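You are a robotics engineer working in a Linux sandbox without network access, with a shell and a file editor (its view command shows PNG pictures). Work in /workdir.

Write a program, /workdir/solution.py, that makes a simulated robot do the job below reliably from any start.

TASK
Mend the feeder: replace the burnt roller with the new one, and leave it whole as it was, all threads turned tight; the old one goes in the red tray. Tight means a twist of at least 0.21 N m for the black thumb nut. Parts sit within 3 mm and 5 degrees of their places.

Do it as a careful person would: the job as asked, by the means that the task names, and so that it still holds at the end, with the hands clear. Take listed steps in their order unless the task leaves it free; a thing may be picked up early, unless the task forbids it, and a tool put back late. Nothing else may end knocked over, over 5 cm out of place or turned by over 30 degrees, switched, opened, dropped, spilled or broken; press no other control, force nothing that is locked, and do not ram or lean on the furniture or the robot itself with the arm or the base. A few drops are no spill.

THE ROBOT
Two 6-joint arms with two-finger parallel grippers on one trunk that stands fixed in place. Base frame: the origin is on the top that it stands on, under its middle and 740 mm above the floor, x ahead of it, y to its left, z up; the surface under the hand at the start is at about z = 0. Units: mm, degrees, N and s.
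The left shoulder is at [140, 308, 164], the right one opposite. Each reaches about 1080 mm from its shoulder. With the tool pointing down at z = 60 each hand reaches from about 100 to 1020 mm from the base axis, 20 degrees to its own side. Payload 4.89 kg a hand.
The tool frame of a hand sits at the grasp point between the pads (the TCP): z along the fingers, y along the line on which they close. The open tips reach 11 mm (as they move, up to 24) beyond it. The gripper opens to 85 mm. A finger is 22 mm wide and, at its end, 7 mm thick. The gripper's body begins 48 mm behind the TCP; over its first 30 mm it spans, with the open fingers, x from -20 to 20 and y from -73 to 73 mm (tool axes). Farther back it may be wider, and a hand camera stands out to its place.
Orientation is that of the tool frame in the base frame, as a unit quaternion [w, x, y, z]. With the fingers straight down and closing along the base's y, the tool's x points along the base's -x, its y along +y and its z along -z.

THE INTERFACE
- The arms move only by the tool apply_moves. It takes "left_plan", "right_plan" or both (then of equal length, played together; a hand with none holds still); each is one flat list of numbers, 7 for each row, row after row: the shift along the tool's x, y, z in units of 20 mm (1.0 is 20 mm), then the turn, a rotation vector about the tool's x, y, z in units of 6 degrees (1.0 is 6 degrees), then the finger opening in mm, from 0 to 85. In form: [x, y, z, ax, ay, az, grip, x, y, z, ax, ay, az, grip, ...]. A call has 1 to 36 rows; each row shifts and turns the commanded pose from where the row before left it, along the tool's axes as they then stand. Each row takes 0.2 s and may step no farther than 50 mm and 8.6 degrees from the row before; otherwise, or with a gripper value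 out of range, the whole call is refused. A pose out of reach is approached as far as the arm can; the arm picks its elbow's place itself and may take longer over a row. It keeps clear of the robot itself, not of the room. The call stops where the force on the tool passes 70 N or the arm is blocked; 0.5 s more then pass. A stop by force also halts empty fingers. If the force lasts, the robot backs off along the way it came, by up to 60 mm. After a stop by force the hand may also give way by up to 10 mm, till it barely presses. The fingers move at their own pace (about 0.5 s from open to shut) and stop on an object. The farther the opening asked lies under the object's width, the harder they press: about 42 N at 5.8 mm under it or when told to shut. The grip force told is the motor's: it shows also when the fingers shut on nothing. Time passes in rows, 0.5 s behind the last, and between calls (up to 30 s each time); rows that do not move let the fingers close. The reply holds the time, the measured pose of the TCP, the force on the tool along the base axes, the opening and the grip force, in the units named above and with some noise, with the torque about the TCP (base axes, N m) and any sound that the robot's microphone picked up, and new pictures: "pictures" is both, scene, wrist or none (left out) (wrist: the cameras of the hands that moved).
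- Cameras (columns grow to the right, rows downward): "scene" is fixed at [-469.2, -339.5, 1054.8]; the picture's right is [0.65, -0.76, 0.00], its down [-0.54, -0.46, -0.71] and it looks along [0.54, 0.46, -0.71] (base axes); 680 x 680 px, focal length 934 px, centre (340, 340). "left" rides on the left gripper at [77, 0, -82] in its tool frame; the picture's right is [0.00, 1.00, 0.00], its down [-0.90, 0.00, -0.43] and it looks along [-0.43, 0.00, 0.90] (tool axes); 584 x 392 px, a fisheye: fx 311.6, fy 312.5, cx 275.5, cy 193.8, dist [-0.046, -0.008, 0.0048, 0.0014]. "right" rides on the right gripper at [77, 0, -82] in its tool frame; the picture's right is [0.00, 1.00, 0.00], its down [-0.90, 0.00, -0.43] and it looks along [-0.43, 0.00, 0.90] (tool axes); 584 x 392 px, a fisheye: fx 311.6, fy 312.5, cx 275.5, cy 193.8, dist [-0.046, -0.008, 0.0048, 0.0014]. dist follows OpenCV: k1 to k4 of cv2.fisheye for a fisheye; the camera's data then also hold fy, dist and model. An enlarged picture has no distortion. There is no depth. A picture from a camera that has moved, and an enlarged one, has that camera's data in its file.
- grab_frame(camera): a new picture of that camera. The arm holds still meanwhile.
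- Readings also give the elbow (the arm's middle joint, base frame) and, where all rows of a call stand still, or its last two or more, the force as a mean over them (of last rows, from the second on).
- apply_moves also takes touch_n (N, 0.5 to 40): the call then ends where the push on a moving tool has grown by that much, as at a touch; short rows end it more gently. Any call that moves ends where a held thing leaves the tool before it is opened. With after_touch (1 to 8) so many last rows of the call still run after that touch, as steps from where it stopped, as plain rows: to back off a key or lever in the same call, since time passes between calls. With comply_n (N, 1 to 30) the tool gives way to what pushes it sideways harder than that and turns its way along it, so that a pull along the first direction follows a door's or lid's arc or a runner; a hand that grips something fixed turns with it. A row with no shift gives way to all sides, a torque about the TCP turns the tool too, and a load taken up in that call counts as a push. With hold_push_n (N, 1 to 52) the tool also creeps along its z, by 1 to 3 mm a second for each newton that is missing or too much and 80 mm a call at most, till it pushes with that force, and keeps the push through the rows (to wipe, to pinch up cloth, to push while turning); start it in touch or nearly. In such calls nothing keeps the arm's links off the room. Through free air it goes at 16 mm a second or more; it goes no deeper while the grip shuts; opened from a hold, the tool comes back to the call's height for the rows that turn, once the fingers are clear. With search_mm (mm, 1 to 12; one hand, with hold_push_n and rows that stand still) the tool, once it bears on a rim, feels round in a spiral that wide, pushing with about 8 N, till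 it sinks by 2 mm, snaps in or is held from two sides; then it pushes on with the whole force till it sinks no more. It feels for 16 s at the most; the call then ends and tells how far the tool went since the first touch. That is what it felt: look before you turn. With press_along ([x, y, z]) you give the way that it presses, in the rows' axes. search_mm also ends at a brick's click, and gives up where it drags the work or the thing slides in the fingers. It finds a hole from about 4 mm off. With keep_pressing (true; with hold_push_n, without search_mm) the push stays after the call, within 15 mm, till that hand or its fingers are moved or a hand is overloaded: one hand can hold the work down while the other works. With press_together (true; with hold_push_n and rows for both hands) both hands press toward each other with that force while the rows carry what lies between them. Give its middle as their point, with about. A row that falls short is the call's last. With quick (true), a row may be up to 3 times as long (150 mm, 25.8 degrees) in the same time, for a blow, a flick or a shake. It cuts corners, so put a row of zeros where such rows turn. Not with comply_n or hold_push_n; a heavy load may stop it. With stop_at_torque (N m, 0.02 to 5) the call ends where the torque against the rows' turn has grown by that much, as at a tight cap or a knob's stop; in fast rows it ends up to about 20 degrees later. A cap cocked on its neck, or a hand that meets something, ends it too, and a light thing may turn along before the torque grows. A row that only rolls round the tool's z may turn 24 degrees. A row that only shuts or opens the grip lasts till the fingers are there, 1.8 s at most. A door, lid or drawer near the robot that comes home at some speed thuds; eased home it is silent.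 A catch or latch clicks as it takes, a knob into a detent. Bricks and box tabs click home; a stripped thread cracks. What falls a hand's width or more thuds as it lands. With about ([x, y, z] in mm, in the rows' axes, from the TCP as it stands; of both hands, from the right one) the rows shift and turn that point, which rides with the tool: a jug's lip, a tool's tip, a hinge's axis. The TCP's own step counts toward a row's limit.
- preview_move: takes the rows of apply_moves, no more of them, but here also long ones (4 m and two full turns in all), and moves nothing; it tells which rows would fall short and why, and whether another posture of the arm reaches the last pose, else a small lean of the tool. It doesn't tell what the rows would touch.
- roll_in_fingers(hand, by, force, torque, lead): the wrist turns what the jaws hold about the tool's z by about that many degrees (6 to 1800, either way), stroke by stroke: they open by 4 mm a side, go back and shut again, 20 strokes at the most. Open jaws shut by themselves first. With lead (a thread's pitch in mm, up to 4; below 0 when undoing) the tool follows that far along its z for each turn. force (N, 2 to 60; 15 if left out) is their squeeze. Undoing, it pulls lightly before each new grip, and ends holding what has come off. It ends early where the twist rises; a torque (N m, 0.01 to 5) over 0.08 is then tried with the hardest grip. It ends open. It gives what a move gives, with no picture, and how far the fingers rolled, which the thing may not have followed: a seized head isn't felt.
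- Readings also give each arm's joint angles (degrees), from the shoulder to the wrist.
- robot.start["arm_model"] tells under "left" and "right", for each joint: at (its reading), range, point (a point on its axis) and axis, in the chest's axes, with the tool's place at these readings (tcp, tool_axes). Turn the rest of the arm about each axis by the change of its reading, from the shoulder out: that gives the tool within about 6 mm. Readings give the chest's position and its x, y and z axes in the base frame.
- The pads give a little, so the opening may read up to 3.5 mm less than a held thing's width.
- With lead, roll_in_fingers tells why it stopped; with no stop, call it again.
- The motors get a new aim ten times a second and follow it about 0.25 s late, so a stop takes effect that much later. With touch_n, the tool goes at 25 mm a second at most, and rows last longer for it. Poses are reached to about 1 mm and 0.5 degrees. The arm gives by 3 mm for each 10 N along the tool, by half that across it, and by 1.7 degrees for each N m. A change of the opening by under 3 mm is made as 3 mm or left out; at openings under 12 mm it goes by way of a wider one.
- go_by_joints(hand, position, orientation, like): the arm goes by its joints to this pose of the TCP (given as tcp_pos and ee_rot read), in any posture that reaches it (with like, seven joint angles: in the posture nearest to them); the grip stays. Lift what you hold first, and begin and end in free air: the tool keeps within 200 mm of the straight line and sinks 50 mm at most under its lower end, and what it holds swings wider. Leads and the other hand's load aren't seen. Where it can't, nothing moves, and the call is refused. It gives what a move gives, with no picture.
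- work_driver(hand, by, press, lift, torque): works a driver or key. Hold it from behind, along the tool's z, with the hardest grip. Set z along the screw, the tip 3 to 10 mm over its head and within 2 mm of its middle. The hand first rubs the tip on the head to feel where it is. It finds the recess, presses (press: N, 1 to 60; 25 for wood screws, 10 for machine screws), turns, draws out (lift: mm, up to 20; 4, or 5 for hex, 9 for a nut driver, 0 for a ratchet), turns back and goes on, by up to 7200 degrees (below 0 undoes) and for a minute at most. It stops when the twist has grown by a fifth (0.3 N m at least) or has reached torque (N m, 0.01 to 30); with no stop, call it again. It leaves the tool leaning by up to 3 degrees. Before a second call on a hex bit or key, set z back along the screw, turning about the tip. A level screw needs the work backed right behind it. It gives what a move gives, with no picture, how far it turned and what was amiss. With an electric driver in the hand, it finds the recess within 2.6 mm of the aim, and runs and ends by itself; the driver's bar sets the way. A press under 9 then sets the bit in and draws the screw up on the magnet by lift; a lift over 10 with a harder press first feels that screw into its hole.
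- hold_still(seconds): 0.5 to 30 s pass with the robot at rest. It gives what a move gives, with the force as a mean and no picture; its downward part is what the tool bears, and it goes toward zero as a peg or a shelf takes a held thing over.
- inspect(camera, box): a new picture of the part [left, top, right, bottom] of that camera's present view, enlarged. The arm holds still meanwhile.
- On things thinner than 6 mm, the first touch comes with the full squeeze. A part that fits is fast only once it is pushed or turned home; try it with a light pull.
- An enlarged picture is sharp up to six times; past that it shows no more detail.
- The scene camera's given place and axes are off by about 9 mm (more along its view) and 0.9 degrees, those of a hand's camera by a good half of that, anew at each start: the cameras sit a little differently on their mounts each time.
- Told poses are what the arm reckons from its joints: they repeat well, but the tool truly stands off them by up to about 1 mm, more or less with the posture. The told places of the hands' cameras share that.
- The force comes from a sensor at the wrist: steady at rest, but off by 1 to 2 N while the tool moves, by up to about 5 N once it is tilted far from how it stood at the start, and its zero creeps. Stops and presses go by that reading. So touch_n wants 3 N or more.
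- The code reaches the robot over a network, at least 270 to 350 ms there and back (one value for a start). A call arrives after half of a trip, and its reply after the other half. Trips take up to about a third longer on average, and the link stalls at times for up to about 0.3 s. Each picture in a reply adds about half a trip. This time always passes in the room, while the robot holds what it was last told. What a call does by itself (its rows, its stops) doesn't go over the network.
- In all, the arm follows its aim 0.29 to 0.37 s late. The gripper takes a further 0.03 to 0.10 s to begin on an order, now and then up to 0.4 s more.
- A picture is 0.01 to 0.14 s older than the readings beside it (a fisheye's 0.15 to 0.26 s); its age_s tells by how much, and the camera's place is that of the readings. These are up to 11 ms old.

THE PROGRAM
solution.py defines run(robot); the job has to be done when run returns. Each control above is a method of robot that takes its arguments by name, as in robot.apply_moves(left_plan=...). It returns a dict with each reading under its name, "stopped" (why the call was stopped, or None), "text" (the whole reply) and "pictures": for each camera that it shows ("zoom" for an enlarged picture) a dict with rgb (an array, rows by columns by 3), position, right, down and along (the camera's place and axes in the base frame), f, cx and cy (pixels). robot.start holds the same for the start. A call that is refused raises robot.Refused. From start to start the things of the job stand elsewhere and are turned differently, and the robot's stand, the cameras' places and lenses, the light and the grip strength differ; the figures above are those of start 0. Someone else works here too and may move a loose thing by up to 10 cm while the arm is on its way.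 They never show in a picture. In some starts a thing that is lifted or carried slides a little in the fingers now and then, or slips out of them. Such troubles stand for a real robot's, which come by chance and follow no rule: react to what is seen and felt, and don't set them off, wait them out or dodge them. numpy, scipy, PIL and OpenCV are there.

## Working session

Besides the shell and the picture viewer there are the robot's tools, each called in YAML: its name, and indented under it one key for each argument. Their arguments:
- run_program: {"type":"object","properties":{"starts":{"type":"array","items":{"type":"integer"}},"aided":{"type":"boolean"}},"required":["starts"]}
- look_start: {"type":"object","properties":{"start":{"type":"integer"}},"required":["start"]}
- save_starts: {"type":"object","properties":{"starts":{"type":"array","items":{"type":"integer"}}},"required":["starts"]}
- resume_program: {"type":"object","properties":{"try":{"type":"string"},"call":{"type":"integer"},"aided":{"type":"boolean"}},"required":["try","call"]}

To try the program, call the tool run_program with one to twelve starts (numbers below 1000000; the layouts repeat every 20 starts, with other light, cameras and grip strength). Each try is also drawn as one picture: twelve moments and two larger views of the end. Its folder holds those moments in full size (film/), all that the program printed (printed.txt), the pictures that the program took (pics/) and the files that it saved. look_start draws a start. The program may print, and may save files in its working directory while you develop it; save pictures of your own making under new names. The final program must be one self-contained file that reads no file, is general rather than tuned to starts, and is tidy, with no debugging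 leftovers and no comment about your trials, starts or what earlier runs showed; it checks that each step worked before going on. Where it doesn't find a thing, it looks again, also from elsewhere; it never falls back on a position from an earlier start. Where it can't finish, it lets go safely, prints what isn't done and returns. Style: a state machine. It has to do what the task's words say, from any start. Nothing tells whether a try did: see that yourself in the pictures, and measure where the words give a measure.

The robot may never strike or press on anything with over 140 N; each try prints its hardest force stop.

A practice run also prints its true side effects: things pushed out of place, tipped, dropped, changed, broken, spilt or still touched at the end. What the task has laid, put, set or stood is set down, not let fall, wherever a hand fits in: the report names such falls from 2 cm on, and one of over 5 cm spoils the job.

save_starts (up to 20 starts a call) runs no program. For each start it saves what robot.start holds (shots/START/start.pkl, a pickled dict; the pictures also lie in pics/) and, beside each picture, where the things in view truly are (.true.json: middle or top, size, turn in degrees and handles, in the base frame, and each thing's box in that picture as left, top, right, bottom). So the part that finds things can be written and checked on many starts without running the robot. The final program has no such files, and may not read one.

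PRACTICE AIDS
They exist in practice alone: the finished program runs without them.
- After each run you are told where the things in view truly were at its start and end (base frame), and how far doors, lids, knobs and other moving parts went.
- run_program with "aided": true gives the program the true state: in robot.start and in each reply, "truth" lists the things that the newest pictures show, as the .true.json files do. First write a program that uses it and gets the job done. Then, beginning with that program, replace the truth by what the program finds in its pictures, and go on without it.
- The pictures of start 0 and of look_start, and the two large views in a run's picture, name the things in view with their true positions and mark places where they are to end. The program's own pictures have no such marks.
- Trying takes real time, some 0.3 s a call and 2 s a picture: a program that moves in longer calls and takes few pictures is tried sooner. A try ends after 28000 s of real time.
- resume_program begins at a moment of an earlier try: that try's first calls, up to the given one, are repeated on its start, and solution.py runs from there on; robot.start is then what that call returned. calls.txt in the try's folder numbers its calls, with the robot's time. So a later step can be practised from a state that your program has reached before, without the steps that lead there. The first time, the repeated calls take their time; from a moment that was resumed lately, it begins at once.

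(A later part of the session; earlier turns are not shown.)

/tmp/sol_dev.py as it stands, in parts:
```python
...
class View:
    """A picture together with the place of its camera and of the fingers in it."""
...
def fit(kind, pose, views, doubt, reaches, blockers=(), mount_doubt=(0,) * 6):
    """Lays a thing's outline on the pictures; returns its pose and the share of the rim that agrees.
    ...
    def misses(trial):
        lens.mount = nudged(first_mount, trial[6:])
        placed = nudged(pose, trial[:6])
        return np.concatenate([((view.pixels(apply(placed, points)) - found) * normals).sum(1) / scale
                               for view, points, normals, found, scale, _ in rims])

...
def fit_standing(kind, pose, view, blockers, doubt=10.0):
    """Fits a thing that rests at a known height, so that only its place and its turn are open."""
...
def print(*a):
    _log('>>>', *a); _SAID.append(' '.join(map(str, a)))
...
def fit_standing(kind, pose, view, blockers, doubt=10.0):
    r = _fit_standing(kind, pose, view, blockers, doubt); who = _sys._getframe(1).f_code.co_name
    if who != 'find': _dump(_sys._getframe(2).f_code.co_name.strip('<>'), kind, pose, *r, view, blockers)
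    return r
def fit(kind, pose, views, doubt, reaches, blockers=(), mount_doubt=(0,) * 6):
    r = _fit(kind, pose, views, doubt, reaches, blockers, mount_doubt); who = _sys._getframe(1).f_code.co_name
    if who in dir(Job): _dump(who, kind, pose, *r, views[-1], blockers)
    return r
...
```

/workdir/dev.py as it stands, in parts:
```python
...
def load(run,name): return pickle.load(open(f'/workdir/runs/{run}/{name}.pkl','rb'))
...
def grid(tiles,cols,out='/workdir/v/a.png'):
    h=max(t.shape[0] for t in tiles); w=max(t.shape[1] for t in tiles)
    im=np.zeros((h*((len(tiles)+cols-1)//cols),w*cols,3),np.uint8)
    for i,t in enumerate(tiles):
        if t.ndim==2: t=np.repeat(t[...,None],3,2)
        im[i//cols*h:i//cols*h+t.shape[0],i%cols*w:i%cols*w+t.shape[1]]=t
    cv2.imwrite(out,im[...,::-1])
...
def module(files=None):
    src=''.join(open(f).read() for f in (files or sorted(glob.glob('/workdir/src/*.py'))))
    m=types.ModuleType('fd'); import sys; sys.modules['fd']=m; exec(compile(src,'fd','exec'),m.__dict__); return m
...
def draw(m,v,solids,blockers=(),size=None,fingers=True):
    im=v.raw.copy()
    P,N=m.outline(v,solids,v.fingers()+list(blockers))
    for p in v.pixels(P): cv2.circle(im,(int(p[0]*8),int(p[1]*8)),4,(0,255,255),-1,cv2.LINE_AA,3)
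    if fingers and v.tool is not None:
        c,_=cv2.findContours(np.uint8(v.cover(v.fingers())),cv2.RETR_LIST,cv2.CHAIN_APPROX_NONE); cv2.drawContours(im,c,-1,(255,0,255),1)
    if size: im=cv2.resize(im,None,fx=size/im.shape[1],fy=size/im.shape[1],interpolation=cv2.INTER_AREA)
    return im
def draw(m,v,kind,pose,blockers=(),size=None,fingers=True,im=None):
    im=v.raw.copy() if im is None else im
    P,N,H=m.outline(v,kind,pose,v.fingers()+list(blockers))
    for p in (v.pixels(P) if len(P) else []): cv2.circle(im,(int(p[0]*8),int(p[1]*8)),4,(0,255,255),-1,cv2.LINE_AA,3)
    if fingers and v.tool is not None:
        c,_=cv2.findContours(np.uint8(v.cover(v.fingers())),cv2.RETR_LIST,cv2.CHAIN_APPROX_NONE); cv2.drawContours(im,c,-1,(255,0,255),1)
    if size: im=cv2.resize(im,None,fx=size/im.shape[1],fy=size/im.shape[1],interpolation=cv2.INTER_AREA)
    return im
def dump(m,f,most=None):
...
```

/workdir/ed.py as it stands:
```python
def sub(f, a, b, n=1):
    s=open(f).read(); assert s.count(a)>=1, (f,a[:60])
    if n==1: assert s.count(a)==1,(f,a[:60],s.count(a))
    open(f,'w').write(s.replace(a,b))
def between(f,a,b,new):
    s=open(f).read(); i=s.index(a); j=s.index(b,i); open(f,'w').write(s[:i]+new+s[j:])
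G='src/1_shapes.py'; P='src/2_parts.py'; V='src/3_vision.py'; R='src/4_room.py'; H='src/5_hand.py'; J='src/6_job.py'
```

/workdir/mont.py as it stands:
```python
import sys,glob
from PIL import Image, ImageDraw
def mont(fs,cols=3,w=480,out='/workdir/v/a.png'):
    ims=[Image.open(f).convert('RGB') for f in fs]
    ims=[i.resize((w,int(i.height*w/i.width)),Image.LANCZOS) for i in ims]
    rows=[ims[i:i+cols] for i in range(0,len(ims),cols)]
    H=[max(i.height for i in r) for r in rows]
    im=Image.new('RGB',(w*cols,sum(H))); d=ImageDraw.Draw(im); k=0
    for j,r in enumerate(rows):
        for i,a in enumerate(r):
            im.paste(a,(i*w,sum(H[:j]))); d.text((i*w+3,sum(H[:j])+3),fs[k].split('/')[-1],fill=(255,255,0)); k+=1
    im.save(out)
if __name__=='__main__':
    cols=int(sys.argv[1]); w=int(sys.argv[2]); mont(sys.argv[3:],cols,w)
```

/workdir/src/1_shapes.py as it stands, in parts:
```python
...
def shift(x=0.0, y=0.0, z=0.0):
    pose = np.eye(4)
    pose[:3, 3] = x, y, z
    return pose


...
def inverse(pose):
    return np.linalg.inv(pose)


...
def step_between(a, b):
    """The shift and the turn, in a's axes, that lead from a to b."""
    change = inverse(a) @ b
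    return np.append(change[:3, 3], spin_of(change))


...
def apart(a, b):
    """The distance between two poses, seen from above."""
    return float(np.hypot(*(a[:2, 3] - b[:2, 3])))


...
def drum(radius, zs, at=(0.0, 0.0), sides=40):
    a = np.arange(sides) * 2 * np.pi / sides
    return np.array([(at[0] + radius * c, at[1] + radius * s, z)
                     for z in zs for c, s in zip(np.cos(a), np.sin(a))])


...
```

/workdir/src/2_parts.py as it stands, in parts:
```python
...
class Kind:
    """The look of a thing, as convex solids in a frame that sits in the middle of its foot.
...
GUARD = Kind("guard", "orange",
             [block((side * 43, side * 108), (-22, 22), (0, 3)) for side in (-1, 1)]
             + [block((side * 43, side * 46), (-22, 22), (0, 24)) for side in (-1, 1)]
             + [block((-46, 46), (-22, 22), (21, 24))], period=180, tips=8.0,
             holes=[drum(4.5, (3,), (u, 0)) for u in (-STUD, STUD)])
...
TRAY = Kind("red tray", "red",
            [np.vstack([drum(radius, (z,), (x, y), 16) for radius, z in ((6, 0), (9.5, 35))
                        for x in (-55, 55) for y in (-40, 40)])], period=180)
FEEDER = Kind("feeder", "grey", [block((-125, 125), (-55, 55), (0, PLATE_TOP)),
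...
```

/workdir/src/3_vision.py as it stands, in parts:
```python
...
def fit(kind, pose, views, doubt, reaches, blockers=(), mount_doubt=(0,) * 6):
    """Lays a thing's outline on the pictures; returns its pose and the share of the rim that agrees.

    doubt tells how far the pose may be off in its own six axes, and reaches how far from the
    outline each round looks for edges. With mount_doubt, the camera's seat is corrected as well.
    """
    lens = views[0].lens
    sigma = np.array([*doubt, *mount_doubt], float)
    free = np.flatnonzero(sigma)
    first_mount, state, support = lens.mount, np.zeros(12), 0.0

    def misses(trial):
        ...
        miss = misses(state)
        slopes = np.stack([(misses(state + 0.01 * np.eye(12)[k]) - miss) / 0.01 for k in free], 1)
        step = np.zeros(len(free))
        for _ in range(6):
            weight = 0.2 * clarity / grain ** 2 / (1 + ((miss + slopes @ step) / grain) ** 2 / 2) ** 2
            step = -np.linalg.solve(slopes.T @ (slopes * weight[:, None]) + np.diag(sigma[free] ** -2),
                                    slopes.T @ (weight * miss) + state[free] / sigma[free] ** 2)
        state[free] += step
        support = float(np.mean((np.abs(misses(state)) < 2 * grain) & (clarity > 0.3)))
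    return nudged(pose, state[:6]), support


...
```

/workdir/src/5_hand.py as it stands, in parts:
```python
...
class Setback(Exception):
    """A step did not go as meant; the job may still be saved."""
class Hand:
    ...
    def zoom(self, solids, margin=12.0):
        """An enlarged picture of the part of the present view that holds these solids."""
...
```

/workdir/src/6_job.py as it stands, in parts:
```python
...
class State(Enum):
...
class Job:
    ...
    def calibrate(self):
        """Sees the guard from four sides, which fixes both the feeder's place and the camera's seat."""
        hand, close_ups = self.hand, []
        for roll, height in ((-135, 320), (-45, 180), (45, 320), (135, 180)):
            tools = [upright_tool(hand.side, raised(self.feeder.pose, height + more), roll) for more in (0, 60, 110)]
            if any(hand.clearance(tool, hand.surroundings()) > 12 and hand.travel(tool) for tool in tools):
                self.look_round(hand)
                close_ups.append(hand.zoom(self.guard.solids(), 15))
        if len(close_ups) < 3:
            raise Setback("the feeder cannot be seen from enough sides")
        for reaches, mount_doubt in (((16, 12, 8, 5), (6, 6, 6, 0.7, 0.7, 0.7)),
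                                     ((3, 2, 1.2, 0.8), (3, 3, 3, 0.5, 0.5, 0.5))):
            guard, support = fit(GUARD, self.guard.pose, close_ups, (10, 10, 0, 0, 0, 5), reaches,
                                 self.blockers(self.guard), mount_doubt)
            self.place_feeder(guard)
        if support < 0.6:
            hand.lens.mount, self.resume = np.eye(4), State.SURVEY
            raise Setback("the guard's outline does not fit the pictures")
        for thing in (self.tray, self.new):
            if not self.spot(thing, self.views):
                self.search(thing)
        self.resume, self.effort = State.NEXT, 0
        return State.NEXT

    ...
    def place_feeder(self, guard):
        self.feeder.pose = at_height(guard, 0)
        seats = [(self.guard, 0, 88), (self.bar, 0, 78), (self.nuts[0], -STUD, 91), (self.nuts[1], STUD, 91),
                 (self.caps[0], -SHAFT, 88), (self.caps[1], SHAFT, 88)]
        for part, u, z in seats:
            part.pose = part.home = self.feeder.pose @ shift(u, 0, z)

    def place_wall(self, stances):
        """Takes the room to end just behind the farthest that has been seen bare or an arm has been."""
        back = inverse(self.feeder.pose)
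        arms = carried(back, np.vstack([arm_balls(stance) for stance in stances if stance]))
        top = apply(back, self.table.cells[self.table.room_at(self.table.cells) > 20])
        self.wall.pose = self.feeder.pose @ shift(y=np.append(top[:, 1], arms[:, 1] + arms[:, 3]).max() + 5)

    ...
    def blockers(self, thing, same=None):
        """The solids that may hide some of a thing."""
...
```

```bash
cd /workdir && cat t6.py | head -40; nproc; cat > t8.py <<'E'
import dev,glob,numpy as np,itertools
m=dev.module()
D=[dev.dump(m,f) for f in sorted(glob.glob('runs/015_*/f*confirm_tray.pkl'))]
def mk(p):
    L,W,r,h,foot=p
    return m.Kind("red tray","red",[np.vstack([m.drum(rad,(z,),(x,y),16) for rad,z in ((r-foot,0),(r,h)) for x in (-L+r,L-r) for y in (-W+r,W-r)])],period=180)
def sc(p):
    K=mk(p); return [m.fit_standing(K,pose,v,b,4)[1] for v,_,_,pose,b in D]
p=np.array([64.5,49.5,9.5,35,3.5]); best=np.mean(sc(p)); print(best)
for step in (1,0.5):
  for it in range(3):
    ch=False
    for k in range(5):
        for s in (-1,1):
            while True:
                q=p.copy(); q[k]+=s*step*(2 if k>=2 else 1); e=np.mean(sc(q))
                if e>best+0.002: p,best,ch=q,e,True; print(p,round(best,3),flush=True)
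                else: break
    if not ch: break
print(p,np.round(sc(p),2))
E
time python3 t8.py
```

```text
from dev import *
import math
m=module(); np.set_printoptions(precision=2,suppress=True,linewidth=200)
L=lambda pat:[dump(m,f,5) for f in sorted(glob.glob('runs/012_start[015]/f*'+pat+'.pkl')+glob.glob('runs/012_start13/f*'+pat+'.pkl'))]
def ev(K,D): return np.array([m.fit_standing(K,p0,v,b,2.5)[1] for v,_,p0,p,b in D])
def hs(K,D):
    R=[m.fit(K,p0,[v],(4,.5,4,.5,6,.5),(5,3,1.5,1,.7)) for v,_,p0,p,b in D]
    S=np.array([m.step_between(d[2],r[0]) for d,r in zip(D,R)]); return 'x',S[:,0],'z',S[:,2],'sup',np.array([r[1] for r in R])
D=L('pick_nut'); D=D[:3]+D[10:13]+D[20:23]; D2=L('confirm_nut')[::5]+L('unscrew_nut')
for dr,hole in ((0,0),(.3,0),(.5,0),(.3,4.2),(.3,4.0),(.3,4.5)):
    K=m.Kind('n','black',m.NUT.solids,period=45,drab=dr,holes=[m.drum(hole,(18,))] if hole else ()); print('nut',dr,hole,ev(K,D),ev(K,D2))
D=L('has_slid_cap'); D2=L('pick_cap')[::2]; D3=L('confirm_cap')[::3]
for dr,a,z,r in ((0,11,14,11),(.3,11,14,11),(.3,11,10,10.5),(.3,11,12,10.3),(.3,11,9,10.2),(.3,10.8,10,10.4),(.5,11,10,10.5)):
    K=m.Kind('c','blue',[np.vstack([m.drum(a,(0,z)),m.drum(r,(14,))])],drab=dr); print('cap',dr,a,z,r,*hs(K,D)); print('     ',ev(K,D2),ev(K,D3))
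2
0.6701250817876259
[64.5 50.5  9.5 35.   3.5] 0.685
[64.5 50.5 11.5 35.   3.5] 0.693
[64.5 50.5 13.5 35.   3.5] 0.696
[64.5 50.5 13.5 33.   3.5] 0.745
[65.5 50.5 13.5 33.   3.5] 0.791
[65.5 51.5 13.5 33.   3.5] 0.8
[65.5 51.5 13.5 33.   3.5] [0.74 0.78 0.86 0.92 0.92 0.87 0.95 0.79 0.76 0.82 0.62 0.63 0.85 0.78
 0.79 0.72]
real	1m36.479s
user	1m33.238s
sys	0m0.585s
```

```bash
cd /workdir && python3 - <<'E'
from ed import *
sub(V,"""        support = float(np.mean((np.abs(misses(state)) < 2 * grain) & (clarity > 0.3)))
""","""        agrees, telling = (np.abs(misses(state)) < 2 * grain + 0.3) & (clarity > 0.3), slopes[:, :2] ** 2
        support = float((agrees @ telling / (telling.sum(0) + 1)).min())
""")
sub(V,'''returns its pose and the share of the rim that agrees.

    doubt tells''','''returns its pose and how well that is supported.

    The support is the share of the rim that agrees, along or across the thing, whichever is less.
    doubt tells''')
sub(P,"""[np.vstack([drum(radius, (z,), (x, y), 16) for radius, z in ((6, 0), (9.5, 35))
                        for x in (-55, 55) for y in (-40, 40)])], period=180)""","""[np.vstack([drum(radius, (z,), (x, y), 16) for radius, z in ((10, 0), (13.5, 33))
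                        for x in (-52, 52) for y in (-38, 38)])], period=180)""")
E
cat > t9.py <<'E'
import dev,glob,numpy as np,collections,re
m=dev.module()
S=collections.defaultdict(list); N=collections.defaultdict(list)
rng=np.random.default_rng(0)
for f in sorted(glob.glob('runs/015_*/f*.pkl')):
    tag=re.sub(r'.*/f\d+_|\.pkl','',f)
    if tag.startswith(('calib','has')) or '104' in f: continue
    if len(S[tag])>=24 and rng.random()<0.75 and '110' not in f: continue
    v,K,p0,p,b=dev.dump(m,f)
    d=2.5 if (tag.startswith('pick') or p[2,3]>10) else 12
    S[tag].append(m.fit_standing(K,p0,v,b,d)[1])
    if K.long and K is not m.TRAY or len(N[tag])<8:
        q,s=m.fit_standing(K,p@m.shift(rng.choice([-1,1])*rng.uniform(15,70 if K.long else 30)),v,b,d)
        if m.apart(q,p)>4: N[tag].append(s)
for k in sorted(S): print(k,np.round(np.sort(S[k])[:20],2).tolist(),'\n    NEG',np.round(np.sort(N[k])[::-1][:8],2).tolist())
E
time python3 t9.py
```

```text
confirm_bar [0.06, 0.07, 0.08, 0.09, 0.09, 0.1, 0.1, 0.11, 0.11, 0.12, 0.12, 0.13, 0.15, 0.16, 0.89, 0.9, 0.92, 0.93, 0.93, 0.93] 
    NEG [0.83, 0.64, 0.6, 0.46, 0.41, 0.4, 0.33, 0.3]
confirm_cap [0.89, 0.89, 0.92, 0.95, 0.95, 0.95, 0.95, 0.95, 0.95, 0.97, 0.97, 0.97, 0.97, 0.97, 0.97, 0.97, 0.97, 0.97, 0.97, 0.97] 
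    NEG [0.16, 0.05, 0.02, 0.02, 0.01, 0.01, 0.01, 0.0]
confirm_collar [0.89, 0.89, 0.89, 0.9, 0.9, 0.9, 0.9, 0.91, 0.92, 0.92, 0.92, 0.92, 0.93, 0.93, 0.93, 0.93, 0.95, 0.95, 0.95, 0.95] 
    NEG [0.12, 0.08, 0.05, 0.04, 0.03, 0.02, 0.01, 0.01]
confirm_guard [0.0, 0.03, 0.86, 0.91, 0.91, 0.92, 0.92, 0.93, 0.94, 0.95, 0.96, 0.97, 0.97, 0.97, 0.97, 0.97, 0.97, 0.98, 0.98, 0.98] 
    NEG [0.36, 0.3, 0.14, 0.13, 0.12, 0.11, 0.1, 0.1]
confirm_nut [0.85, 0.91, 0.92, 0.92, 0.93, 0.93, 0.93, 0.93, 0.94, 0.94, 0.94, 0.94, 0.95, 0.95, 0.95, 0.97, 0.97, 0.97, 0.98, 0.98] 
    NEG [0.43, 0.41, 0.26, 0.18, 0.07, 0.07, 0.06, 0.06]
confirm_roller [0.82, 0.82, 0.87, 0.88, 0.89, 0.93, 0.94, 0.96, 0.96, 0.97, 0.98, 0.98, 0.98, 0.99, 0.99, 0.99, 0.99, 0.99, 0.99, 0.99] 
    NEG [0.24, 0.16, 0.15, 0.13, 0.09, 0.09, 0.06, 0.03]
confirm_tray [0.45, 0.58, 0.66, 0.76, 0.77, 0.81, 0.81, 0.85, 0.86, 0.86, 0.91, 0.92, 0.94, 0.94, 0.96, 0.99] 
    NEG [0.02, 0.01, 0.01, 0.01, 0.0, 0.0, 0.0, 0.0]
pick_bar [0.03, 0.03, 0.03, 0.03, 0.03, 0.04, 0.04, 0.04, 0.07, 0.07, 0.07, 0.07, 0.1, 0.6, 0.65, 0.77, 0.78, 0.9, 0.95, 0.97] 
    NEG [0.7, 0.66, 0.41, 0.39, 0.34, 0.32, 0.28, 0.25]
pick_cap [0.91, 0.92, 0.93, 0.93, 0.94, 0.94, 0.94, 0.95, 0.95, 0.95, 0.95, 0.95, 0.96, 0.96, 0.97, 0.97, 0.97, 0.97, 0.97, 0.97] 
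    NEG [0.16, 0.12, 0.09, 0.04, 0.03, 0.02, 0.02, 0.01]
pick_collar [0.92, 0.93, 0.93, 0.93, 0.95, 0.97, 0.97, 0.97, 0.97, 0.97, 0.97] 
    NEG [0.11, 0.09, 0.09, 0.08, 0.07, 0.04, 0.02, 0.01]
pick_guard [0.0, 0.38, 0.58, 0.71, 0.76, 0.81, 0.85, 0.91, 0.93, 0.96, 0.96, 0.97, 0.98] 
    NEG [0.16, 0.11, 0.06, 0.05, 0.03, 0.03, 0.0, 0.0]
pick_nut [0.69, 0.76, 0.87, 0.88, 0.89, 0.9, 0.9, 0.91, 0.91, 0.91, 0.93, 0.94, 0.94, 0.96, 0.96, 0.97, 0.97, 0.97, 0.99, 0.99] 
    NEG [0.29, 0.21, 0.2, 0.17, 0.15, 0.05, 0.05, 0.04]
pick_roller [0.64, 0.68, 0.76, 0.78, 0.98, 0.99, 0.99, 0.99, 0.99, 0.99, 0.99, 0.99, 0.99, 0.99, 0.99, 0.99, 0.99] 
    NEG [0.27, 0.12, 0.1, 0.09, 0.03, 0.03, 0.03, 0.02]
real	1m46.995s
user	1m41.519s
sys	0m1.789s
```

```bash
cd /workdir && cat > t9.py <<'E'
import dev,glob,numpy as np,collections,re,cv2
m=dev.module()
rng=np.random.default_rng(0); T=[]
for f in sorted(glob.glob('runs/015_*/f*confirm_tray.pkl')):
    v,K,p0,p,b=dev.dump(m,f); q,s=m.fit_standing(K,p0,v,b,12)
    if s<0.7: print(f,s); T.append(dev.draw(m,v,K,q,b,500,False))
for f in sorted(glob.glob('runs/015_*/f*pick_guard.pkl')+glob.glob('runs/015_*/f*pick_bar.pkl')+glob.glob('runs/015_*/f*pick_roller.pkl')):
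    if '110' in f and 'bar' in f: continue
    v,K,p0,p,b=dev.dump(m,f); q,s=m.fit_standing(K,p0,v,b,2.5)
    s2=m.fit(K,p0,[v],(1.5,1.5,0,0,0,1),(2.5,2.5),b)[1]
    neg=[round(m.fit(K,p0@m.shift(x),[v],(1.5,1.5,0,0,0,1),(2.5,2.5),b)[1],2) for x in (-70,-44,-20,-8,8,20,44,70)]
    print(f[9:],round(s,2),round(s2,2),neg)
    if 0.2<s<0.62: T.append(dev.draw(m,v,K,q,b,500,False))
dev.grid(T,3)
E
time python3 t9.py
```

```text
runs/015_start110/f018_confirm_tray.pkl 0.5779292510494067
runs/015_start111/f021_confirm_tray.pkl 0.4544094226082243
runs/015_start118/f024_confirm_tray.pkl 0.6615769281491032
start101/f022_pick_roller.pkl 0.99 0.99 [0.0, 0.0, 0.06, 0.21, 0.18, 0.14, 0.06, 0.0]
start101/f028_pick_bar.pkl 0.98 1.0 [0.7, 0.43, 0.23, 0.12, 0.36, 0.59, 0.46, 0.68]
start101/f037_pick_guard.pkl 0.0 0.0 [0.0, 0.05, 0.0, 0.0, 0.03, 0.0, 0.11, 0.14]
start101/f040_pick_guard.pkl 0.96 0.98 [0.0, 0.07, 0.13, 0.07, 0.31, 0.52, 0.0, 0.0]
start102/f020_pick_roller.pkl 0.99 0.99 [0.02, 0.03, 0.06, 0.23, 0.2, 0.12, 0.02, 0.0]
start102/f026_pick_bar.pkl 0.77 0.99 [0.2, 0.22, 0.22, 0.19, 0.35, 0.3, 0.43, 0.61]
start102/f028_pick_bar.pkl 0.78 0.99 [0.35, 0.26, 0.31, 0.13, 0.46, 0.55, 0.38, 0.68]
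start102/f037_pick_guard.pkl 0.85 0.87 [0.0, 0.08, 0.13, 0.07, 0.33, 0.2, 0.26, 0.04]
start102/f041_pick_guard.pkl 0.58 0.87 [0.0, 0.06, 0.13, 0.07, 0.27, 0.14, 0.21, 0.0]
start103/f022_pick_roller.pkl 0.78 0.99 [0.0, 0.03, 0.05, 0.3, 0.17, 0.05, 0.04, 0.0]
start103/f028_pick_bar.pkl 0.97 1.0 [0.33, 0.5, 0.41, 0.17, 0.29, 0.35, 0.44, 0.6]
start103/f037_pick_guard.pkl 0.91 0.98 [0.0, 0.12, 0.16, 0.09, 0.29, 0.56, 0.11, 0.02]
start106/f022_pick_roller.pkl 0.98 0.99 [0.02, 0.0, 0.05, 0.21, 0.19, 0.16, 0.02, 0.0]
start106/f028_pick_bar.pkl 0.6 0.99 [0.35, 0.29, 0.21, 0.1, 0.5, 0.2, 0.43, 0.57]
start106/f037_pick_guard.pkl 0.38 0.88 [0.0, 0.1, 0.12, 0.06, 0.39, 0.2, 0.0, 0.0]
start107/f021_pick_roller.pkl 0.99 0.99 [0.0, 0.0, 0.05, 0.22, 0.2, 0.12, 0.04, 0.0]
start107/f027_pick_bar.pkl 0.95 0.99 [0.21, 0.11, 0.19, 0.12, 0.51, 0.09, 0.39, 0.45]
start107/f036_pick_guard.pkl 0.76 0.88 [0.0, 0.08, 0.15, 0.06, 0.17, 0.16, 0.0, 0.0]
start107/f040_pick_guard.pkl 0.71 0.9 [0.0, 0.17, 0.12, 0.07, 0.3, 0.28, 0.0, 0.17]
start109/f023_pick_roller.pkl 0.68 0.93 [0.0, 0.0, 0.17, 0.32, 0.68, 0.18, 0.05, 0.11]
start109/f025_pick_roller.pkl 0.64 0.99 [0.0, 0.05, 0.14, 0.21, 0.22, 0.06, 0.12, 0.0]
start109/f028_pick_roller.pkl 0.76 0.99 [0.04, 0.0, 0.07, 0.21, 0.14, 0.06, 0.05, 0.0]
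start109/f034_pick_bar.pkl 0.97 1.0 [0.4, 0.28, 0.57, 0.2, 0.38, 0.54, 0.59, 0.81]
start109/f043_pick_guard.pkl 0.93 0.98 [0.01, 0.07, 0.14, 0.09, 0.07, 0.34, 0.0, 0.02]
start110/f021_pick_roller.pkl 0.99 0.99 [0.03, 0.0, 0.1, 0.19, 0.15, 0.1, 0.03, 0.0]
start111/f020_pick_roller.pkl 0.99 0.99 [0.18, 0.04, 0.2, 0.31, 0.36, 0.19, 0.22, 0.16]
start111/f024_pick_roller.pkl 0.99 0.99 [0.0, 0.02, 0.06, 0.3, 0.18, 0.06, 0.08, 0.0]
start111/f030_pick_bar.pkl 0.65 0.99 [0.4, 0.53, 0.39, 0.46, 0.64, 0.37, 0.69, 0.84]
start111/f039_pick_guard.pkl 0.96 0.97 [0.02, 0.19, 0.19, 0.12, 0.27, 0.54, 0.04, 0.07]
start114/f021_pick_roller.pkl 0.99 0.99 [0.04, 0.0, 0.07, 0.21, 0.15, 0.15, 0.05, 0.0]
start114/f027_pick_bar.pkl 0.9 0.99 [0.2, 0.08, 0.24, 0.12, 0.6, 0.2, 0.29, 0.48]
start114/f036_pick_guard.pkl 0.81 0.86 [0.0, 0.05, 0.12, 0.07, 0.17, 0.17, 0.07, 0.0]
start116/f021_pick_roller.pkl 0.99 0.99 [0.06, 0.0, 0.07, 0.19, 0.16, 0.06, 0.03, 0.0]
start116/f027_pick_bar.pkl 0.99 0.99 [0.16, 0.14, 0.16, 0.11, 0.36, 0.19, 0.28, 0.51]
start116/f036_pick_guard.pkl 0.98 0.97 [0.0, 0.09, 0.11, 0.08, 0.31, 0.49, 0.0, 0.0]
start118/f020_pick_roller.pkl 0.99 0.99 [0.02, 0.01, 0.16, 0.27, 0.2, 0.17, 0.22, 0.03]
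start118/f022_pick_roller.pkl 0.99 0.99 [0.03, 0.01, 0.21, 0.28, 0.25, 0.17, 0.17, 0.04]
start118/f027_pick_roller.pkl 0.99 0.99 [0.0, 0.03, 0.1, 0.24, 0.25, 0.04, 0.25, 0.0]
start118/f030_pick_roller.pkl 0.99 0.99 [0.04, 0.01, 0.06, 0.28, 0.16, 0.06, 0.03, 0.0]
start118/f036_pick_bar.pkl 0.98 1.0 [0.77, 0.27, 0.33, 0.19, 0.48, 0.76, 0.5, 0.75]
start118/f040_pick_bar.pkl 0.97 1.0 [0.77, 0.26, 0.24, 0.14, 0.5, 0.74, 0.45, 0.8]
start118/f044_pick_bar.pkl 0.98 1.0 [0.73, 0.28, 0.26, 0.19, 0.42, 0.73, 0.46, 0.79]
start118/f048_pick_bar.pkl 0.97 1.0 [0.84, 0.29, 0.26, 0.2, 0.46, 0.7, 0.44, 0.67]
start118/f052_pick_bar.pkl 0.97 1.0 [0.7, 0.23, 0.28, 0.16, 0.43, 0.72, 0.45, 0.7]
start118/f056_pick_bar.pkl 0.98 1.0 [0.56, 0.26, 0.26, 0.19, 0.53, 0.7, 0.52, 0.87]
start118/f066_pick_guard.pkl 0.97 0.98 [0.0, 0.1, 0.14, 0.08, 0.2, 0.57, 0.0, 0.0]
real	0m30.669s
user	0m30.165s
sys	0m0.619s
```

View /workdir/v/a.png

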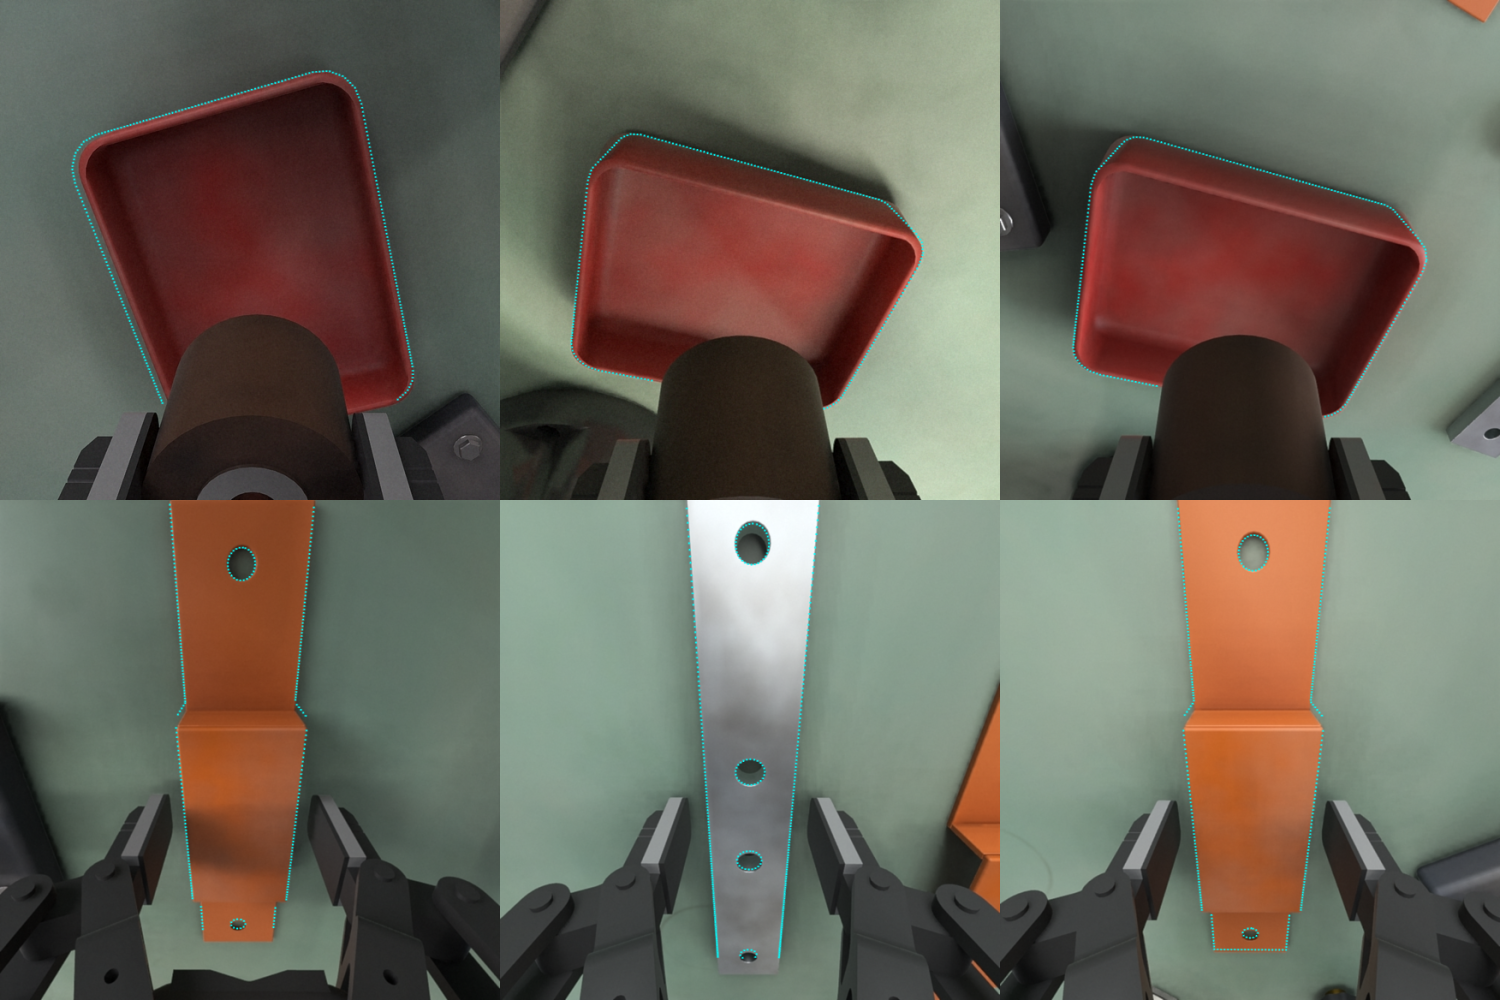

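```bash
cd /workdir && grep -h "has_slid" runs/015_*/log.txt | grep -E "bar|guard" | cut -c1-175; echo; grep -n -A22 "f036_pick_bar" runs/015_start118/log.txt | cut -c1-200 | sed 's/ T \[[^]]*\]//'; R=runs/015_start118; python3 mont.py 3 520 $R/f037*.jpg $R/f041*.jpg $R/f057*.jpg
```

```text
   FIT f029_has_slid_bar sup 0.93 step [0.37, 0.27, 0.94, 0.16, 0.34, 0.14] at [227.5, -198.1, 130.7] -44.4 [([227.0, -198.0, 135.0], -45.0, 0)]
   FIT f041_has_slid_guard sup 0.94 step [-0.34, 0.09, 0.22, 0.34, -0.2, 0.19] at [226.2, -198.3, 130.4] -44.1 [([226.0, -198.0, 142.0], -45.0, 0)]
   FIT f029_has_slid_bar sup 0.94 step [-0.59, -0.3, 0.13, -0.03, -0.17, -0.56] at [297.9, -268.9, 129.5] 133.4 [([298.0, -269.0, 134.0], -46.0, 1)]
   FIT f038_has_slid_guard sup 0.92 step [-0.07, 0.16, -3.88, 0.01, -0.47, -0.49] at [296.9, -269.9, 126.9] -46.4 [([296.0, -269.0, 139.0], -46.0, 1)]
   FIT f042_has_slid_guard sup 0.94 step [0.45, -0.17, 0.19, -0.06, -0.13, -0.17] at [296.8, -269.9, 130.0] -45.8 [([297.0, -269.0, 142.0], -45.0, 0)]
   FIT f029_has_slid_bar sup 0.90 step [0.56, -1.01, 1.41, 0.04, 0.46, -0.14] at [268.8, 148.2, 131.6] -90.1 [([270.0, 150.0, 135.0], -90.0, 0)]
   FIT f038_has_slid_guard sup 0.97 step [0.48, -0.88, 0.57, -0.01, 0.59, 0.07] at [268.6, 147.9, 130.7] -89.8 [([269.0, 150.0, 142.0], -90.0, 0)]
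   FIT f029_has_slid_bar sup 0.90 step [0.65, 0.24, 0.5, -0.02, 0.63, 0.14] at [226.4, -198.6, 130.4] -44.8 [([226.0, -199.0, 135.0], -45.0, 0)]
   FIT f038_has_slid_guard sup 0.95 step [0.28, 0.29, 1.47, 0.1, 0.32, 0.03] at [226.5, -197.7, 131.9] -45.0 [([227.0, -198.0, 143.0], -45.0, 0)]
   FIT f028_has_slid_bar sup 0.96 step [-0.36, 0.8, 0.7, -0.08, 0.13, -0.03] at [297.0, -270.0, 130.7] 134.7 [([297.0, -270.0, 135.0], -45.0, 0)]
   FIT f037_has_slid_guard sup 0.93 step [1.65, -0.78, 0.09, 0.04, 0.14, 0.14] at [298.2, -270.2, 130.3] -44.9 [([297.0, -270.0, 142.0], -45.0, 0)]
   FIT f041_has_slid_guard sup 0.94 step [0.87, -1.02, 0.12, 0.18, 0.56, 0.12] at [297.7, -270.5, 130.4] -44.8 [([297.0, -270.0, 142.0], -45.0, 0)]
   FIT f035_has_slid_bar sup 0.95 step [0.58, -1.39, 1.26, 0.03, 0.53, 0.32] at [226.1, -200.9, 131.8] -44.2 [([227.0, -199.0, 136.0], -45.0, 0)]
   FIT f044_has_slid_guard sup 0.94 step [-0.51, -1.55, 0.23, 0.27, -0.48, 0.15] at [225.1, -200.3, 130.4] -43.9 [([226.0, -199.0, 142.0], -45.0, 0)]
   FIT f031_has_slid_bar sup 0.84 step [-0.31, 0.2, 0.38, -0.03, -0.17, 0.24] at [270.8, -150.1, 130.3] -89.3 [([270.0, -150.0, 135.0], -90.0, 0)]
   FIT f040_has_slid_guard sup 0.97 step [0.52, 0.22, 1.13, 0.25, 0.08, 0.26] at [271.5, -150.6, 130.9] -89.3 [([271.0, -150.0, 142.0], -90.0, 0)]
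   FIT f028_has_slid_bar sup 0.90 step [0.32, 0.11, 0.63, -0.09, -0.1, -0.02] at [296.2, -269.1, 130.4] 135.0 [([296.0, -269.0, 135.0], -45.0, 0)]
   FIT f037_has_slid_guard sup 0.93 step [1.29, -0.77, 0.31, -0.05, -0.1, 0.03] at [297.8, -271.3, 130.3] -44.5 [([298.0, -270.0, 142.0], -45.0, 0)]
   FIT f028_has_slid_bar sup 0.97 step [0.36, 0.07, 0.13, -0.12, -0.3, 0.14] at [269.6, 49.7, 130.0] 90.5 [([270.0, 50.0, 135.0], -90.0, 0)]
   FIT f037_has_slid_guard sup 0.97 step [0.55, 0.3, 0.03, -0.08, 0.02, -0.06] at [269.2, 50.1, 130.0] 90.3 [([270.0, 50.0, 142.0], -90.0, 0)]
   FIT f037_has_slid_bar sup 0.93 step [1.57, 0.46, 0.82, -0.07, 0.63, -0.46] at [157.3, -128.4, 130.6] -45.7 [([156.0, -128.0, 135.0], -45.0, 0)]
   FIT f041_has_slid_bar sup 0.92 step [1.54, 0.71, 0.98, -0.09, 0.46, -0.16] at [156.8, -128.7, 130.7] -45.6 [([156.0, -128.0, 135.0], -45.0, 0)]
   FIT f045_has_slid_bar sup 0.94 step [1.53, 0.43, 1.43, -0.07, 0.64, -0.09] at [157.9, -128.5, 130.7] -45.5 [([157.0, -128.0, 135.0], -45.0, 0)]
   FIT f049_has_slid_bar sup 0.94 step [1.73, 0.7, -1.72, -0.11, 1.06, -0.47] at [157.7, -129.0, 128.6] -45.8 [([157.0, -129.0, 133.0], -45.0, 0)]
   FIT f053_has_slid_bar sup 0.95 step [1.94, 0.74, 0.86, -0.1, 0.68, -0.49] at [158.1, -128.0, 131.0] -45.7 [([157.0, -128.0, 135.0], -45.0, 0)]
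   FIT f057_has_slid_bar sup 0.94 step [1.22, 0.48, 1.22, -0.05, 0.55, -0.23] at [157.5, -128.6, 131.5] -45.5 [([157.0, -128.0, 136.0], -45.0, 0)]
   FIT f067_has_slid_guard sup 0.94 step [0.87, 0.57, 0.5, -0.19, -0.45, -0.35] at [157.4, -127.9, 130.8] -45.7 [([157.0, -128.0, 143.0], -45.0, 0)]

252:   FIT f036_pick_bar sup 0.94 step [0.34, -0.15, 0.0, 0.0, 0.0, 0.1] at [341.3, -479.1, 0.0] -165.8 [([341.0, -479.0, 5.0], -165.0, 0)]
253-297 t696 close_on<pick r1 [342.0, -479.5, 26.2] y-165.7 l0.2 F [-0.34, 0.17, 1.08] g 34.0 39.2  
254-298 t698 take_up<pick r6 [341.7, -479.0, 86.3] y-165.8 l0.2 F [0.0, -0.5, -2.1] g 34.0 39.3  
255-300 t704 mount r20 [155.6, -127.3, 156.0] y-45.3 l0.1 F [0.4, -0.3, -1.9] g 34.0 39.8  
256-   FIT f037_has_slid_bar sup 0.93 step [1.57, 0.46, 0.82, -0.07, 0.63, -0.46] at [157.3, -128.4, 130.6] -45.7 [([156.0, -128.0, 135.0], -45.0, 0)]
257->>> The bridge bar has slid in the fingers; taking it anew.
258-303 t710 park r19 [340.3, -479.7, 116.2] y-165.6 l0.2 F [-0.4, -0.3, -1.6] g 34.0 39.6  
259-305 t716 set_down<park r20 [340.6, -480.2, 32.9] y-165.5 l0.1 F [0.0, -0.2, -1.7] g 34.0 39.0 {'touch_n': 6} 
260-306 t718 set_down<park r12 [340.4, -480.0, 26.6] y-165.5 l0.1 F [-0.4, -0.7, -1.7] g 34.0 38.9 {'touch_n': 4} stopped in row 9 (right hand): touch
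261-307 t720 set_down<park r1 [340.5, -480.0, 26.3] y-165.5 l0.1 F [-0.22, -0.31, -0.5] g 50.4 0.0  
262-308 t722 set_down<park r7 [340.4, -479.8, 116.1] y-165.5 l0.2 F [0.1, -0.2, 0.0] g 50.4 0.0  
263-   FIT f038_confirm_bar sup 0.98 step [-0.31, -0.04, 0.0, 0.0, 0.0, -0.6] at [340.3, -479.9, 0.0] -166.0 [([340.0, -480.0, 5.0], -166.0, 0)]
264-310 t724 reach_for<pick r1 [340.5, -479.9, 116.1] y-165.5 l0.1 F [0.01, -0.18, 0.15] g 50.4 0.1  
265-312 t726 reach_for<pick r3 [340.5, -479.9, 116.0] y-166.1 l0.1 F [-0.1, -0.6, 0.1] g 50.4 0.1  
266-   FIT f039_confirm_bar sup 0.94 step [0.12, -0.05, 0.0, 0.0, 0.0, 0.02] at [340.2, -479.9, 0.0] -166.0 [([340.0, -480.0, 5.0], -166.0, 0)]
267-314 t728 go_down_on<pick r2 [340.4, -479.8, 100.1] y-166.0 l0.1 F [-0.2, -0.3, 0.4] g 50.4 0.1  
268-315 t732 go_down_on<pick r15 [340.3, -480.1, 25.0] y-166.0 l0.1 F [0.0, 0.1, 0.2] g 50.4 0.0 {'touch_n': 8} 
269-   FIT f040_pick_bar sup 0.91 step [0.43, -0.14, 0.0, 0.0, 0.0, 0.11] at [339.7, -479.8, 0.0] -165.9 [([340.0, -480.0, 5.0], -166.0, 0)]
270-317 t735 close_on<pick r1 [340.4, -480.0, 25.2] y-166.0 l0.2 F [-0.2, -0.02, 0.9] g 34.0 39.3  
271-318 t737 take_up<pick r6 [339.7, -479.8, 85.7] y-166.0 l0.1 F [-0.2, -0.9, -1.9] g 34.0 39.8  
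272-320 t743 mount r20 [155.1, -127.8, 154.9] y-45.4 l0.3 F [0.1, -0.5, -1.4] g 34.0 39.7  
273-   FIT f041_has_slid_bar sup 0.92 step [1.54, 0.71, 0.98, -0.09, 0.46, -0.16] at [156.8, -128.7, 130.7] -45.6 [([156.0, -128.0, 135.0], -45.0, 0)]
274->>> The bridge bar has slid in the fingers; taking it anew.
```

View /workdir/v/a.png

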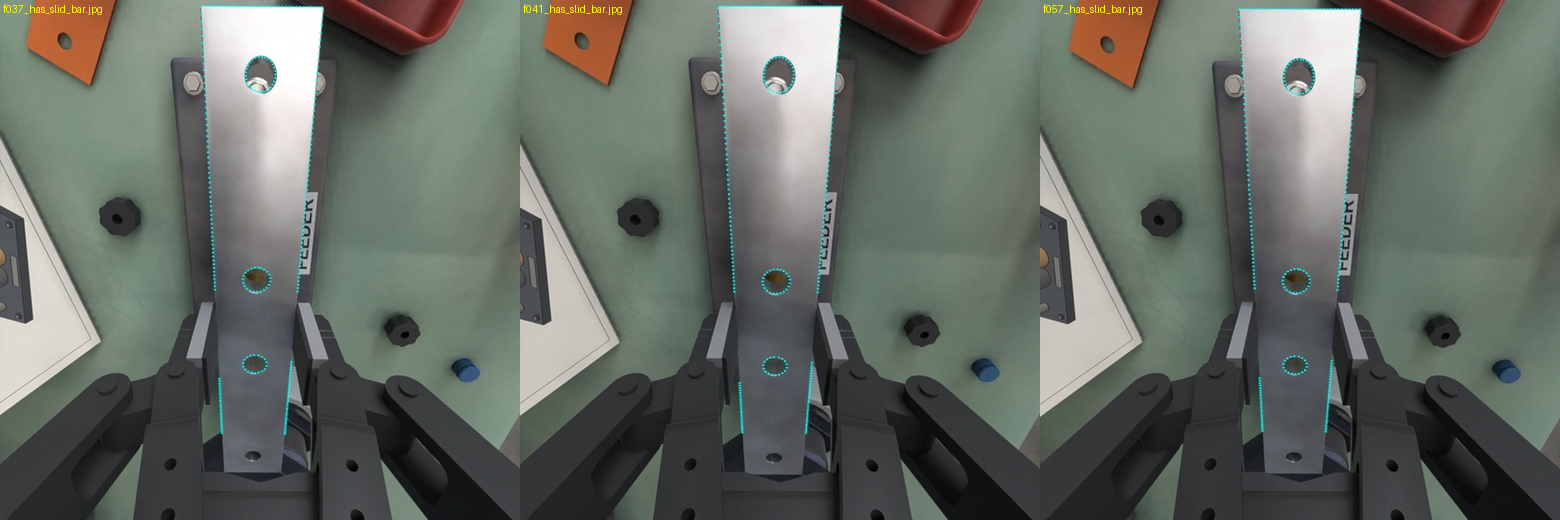

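```bash
cd /workdir && python3 - <<'E'
from ed import *
between(J,"        for reaches, mount_doubt in (((16, 12","        for thing in (self.tray, self.new):","""        if not any(self.match_guard(seed, close_ups) for seed in seeds):
            hand.lens.mount, self.resume = np.eye(4), State.SURVEY
            raise Setback("the guard's outline does not fit the pictures")
""")
sub(J,"""            raise Setback("the feeder cannot be seen from enough sides")
""","""            raise Setback("the feeder cannot be seen from enough sides")
        seeds = [self.guard.pose @ shift(along) for along in (0, -14, 14, -28, 28)]
""")
sub(J,"    def place_wall(self, stances):",'''    def match_guard(self, guard, views):
        """Fits the feeder's place and the camera's seat together; tells whether the pictures agree."""
        self.hand.lens.mount = np.eye(4)
        for reaches, mount_doubt in (((14, 11, 8, 5), (6, 6, 6, 0.7, 0.7, 0.7)),
                                     ((3, 2, 1.2, 0.8), (3, 3, 3, 0.5, 0.5, 0.5))):
            self.place_feeder(guard)
            guard, support = fit(GUARD, guard, views, (10, 10, 0, 0, 0, 5), reaches,
                                 self.blockers(self.guard), mount_doubt)
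        self.place_feeder(guard)
        return support > 0.65

    def place_wall(self, stances):''')
E
cat > t10.py <<'E'
import dev,glob,json,numpy as np,cv2,pickle,re,sys
m=dev.module()
def pic(f):
    j=json.load(open(f)); j=j.get('camera',j); j['rgb']=cv2.imread(f[:-4]+'png')[...,::-1].copy(); return j
print(json.load(open('runs/015_start104/pics/018_zoom.json')))
class Job(m.Job):
    def __init__(s):
        class R: start=pickle.load(open('shots/0/start.pkl','rb')); Refused=Exception
        m.Job.__init__(s,R)
_fit=m.fit; out=[]
def fit(*a,**k):
    r=_fit(*a,**k); out.append(r[1]); return r
m.fit=fit
for run in sorted(glob.glob('runs/015_*')):
    v,K,p0,p,b=dev.dump(m,run+'/f001_calibrate_guard.pkl')
    rel=m.inverse(v.told)@v.tool
    J=Job(); J.hand.lens=v.lens; views=[]
    for f in sorted(glob.glob(run+'/pics/*zoom.json'))[:4]:
        w=m.View(pic(f),v.lens); w.tool=w.told@rel; views.append(w)
    print(run[9:],end=' ')
    for al in (0,-14,14,-28,28):
        J.match_guard(p0@m.shift(al),views); print(f'{m.step_between(p,J.guard.pose)[0]:6.1f}:{out[-1]:.2f}',end=' ')
    print(flush=True)
E
time python3 t10.py
```

```text
{'position': [341.4, -190.2, 400.6], 'right': [-0.3138, -0.9495, 0.0034], 'down': [-0.8558, 0.2844, 0.432], 'along': [-0.4112, 0.1326, -0.9018], 'f': 620.7, 'cx': 290.4, 'cy': 458.6, 'age_s': 0.166}
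start101    0.0:0.96    0.0:0.96   15.8:0.05  -25.7:0.05   24.6:0.04 
start102    0.0:0.97  -16.6:0.05    0.0:0.97  -27.2:0.11   24.4:0.03 
start103    0.2:0.95    0.1:0.95   25.4:0.11  -15.6:0.02   26.1:0.16 
start104   -0.0:0.15  -24.2:0.93    0.8:0.16  -24.2:0.93    1.5:0.11 
start106   -0.1:0.94  -16.6:0.09   -0.1:0.94  -24.5:0.07   18.1:0.05 
start107   -0.0:0.98   -0.0:0.98   15.9:0.04  -26.8:0.13   26.4:0.09 
start109    0.1:0.85    0.1:0.85   18.0:0.07  -26.5:0.05   26.5:0.10 
start110    0.1:0.97  -25.5:0.10    0.1:0.97  -26.4:0.12   18.3:0.03 
start111   -0.1:0.96  -15.6:0.06   -0.1:0.96  -25.8:0.17   27.1:0.18 
start114   -0.1:0.97  -16.1:0.04   -0.1:0.97  -26.3:0.06   17.2:0.04 
start116    0.0:0.98  -15.9:0.02    0.0:0.98  -28.1:0.14   20.8:0.07 
start118    0.1:0.82  -14.0:0.08    0.1:0.83  -25.0:0.14   24.7:0.13 
real	0m53.914s
user	0m51.575s
sys	0m0.561s
```

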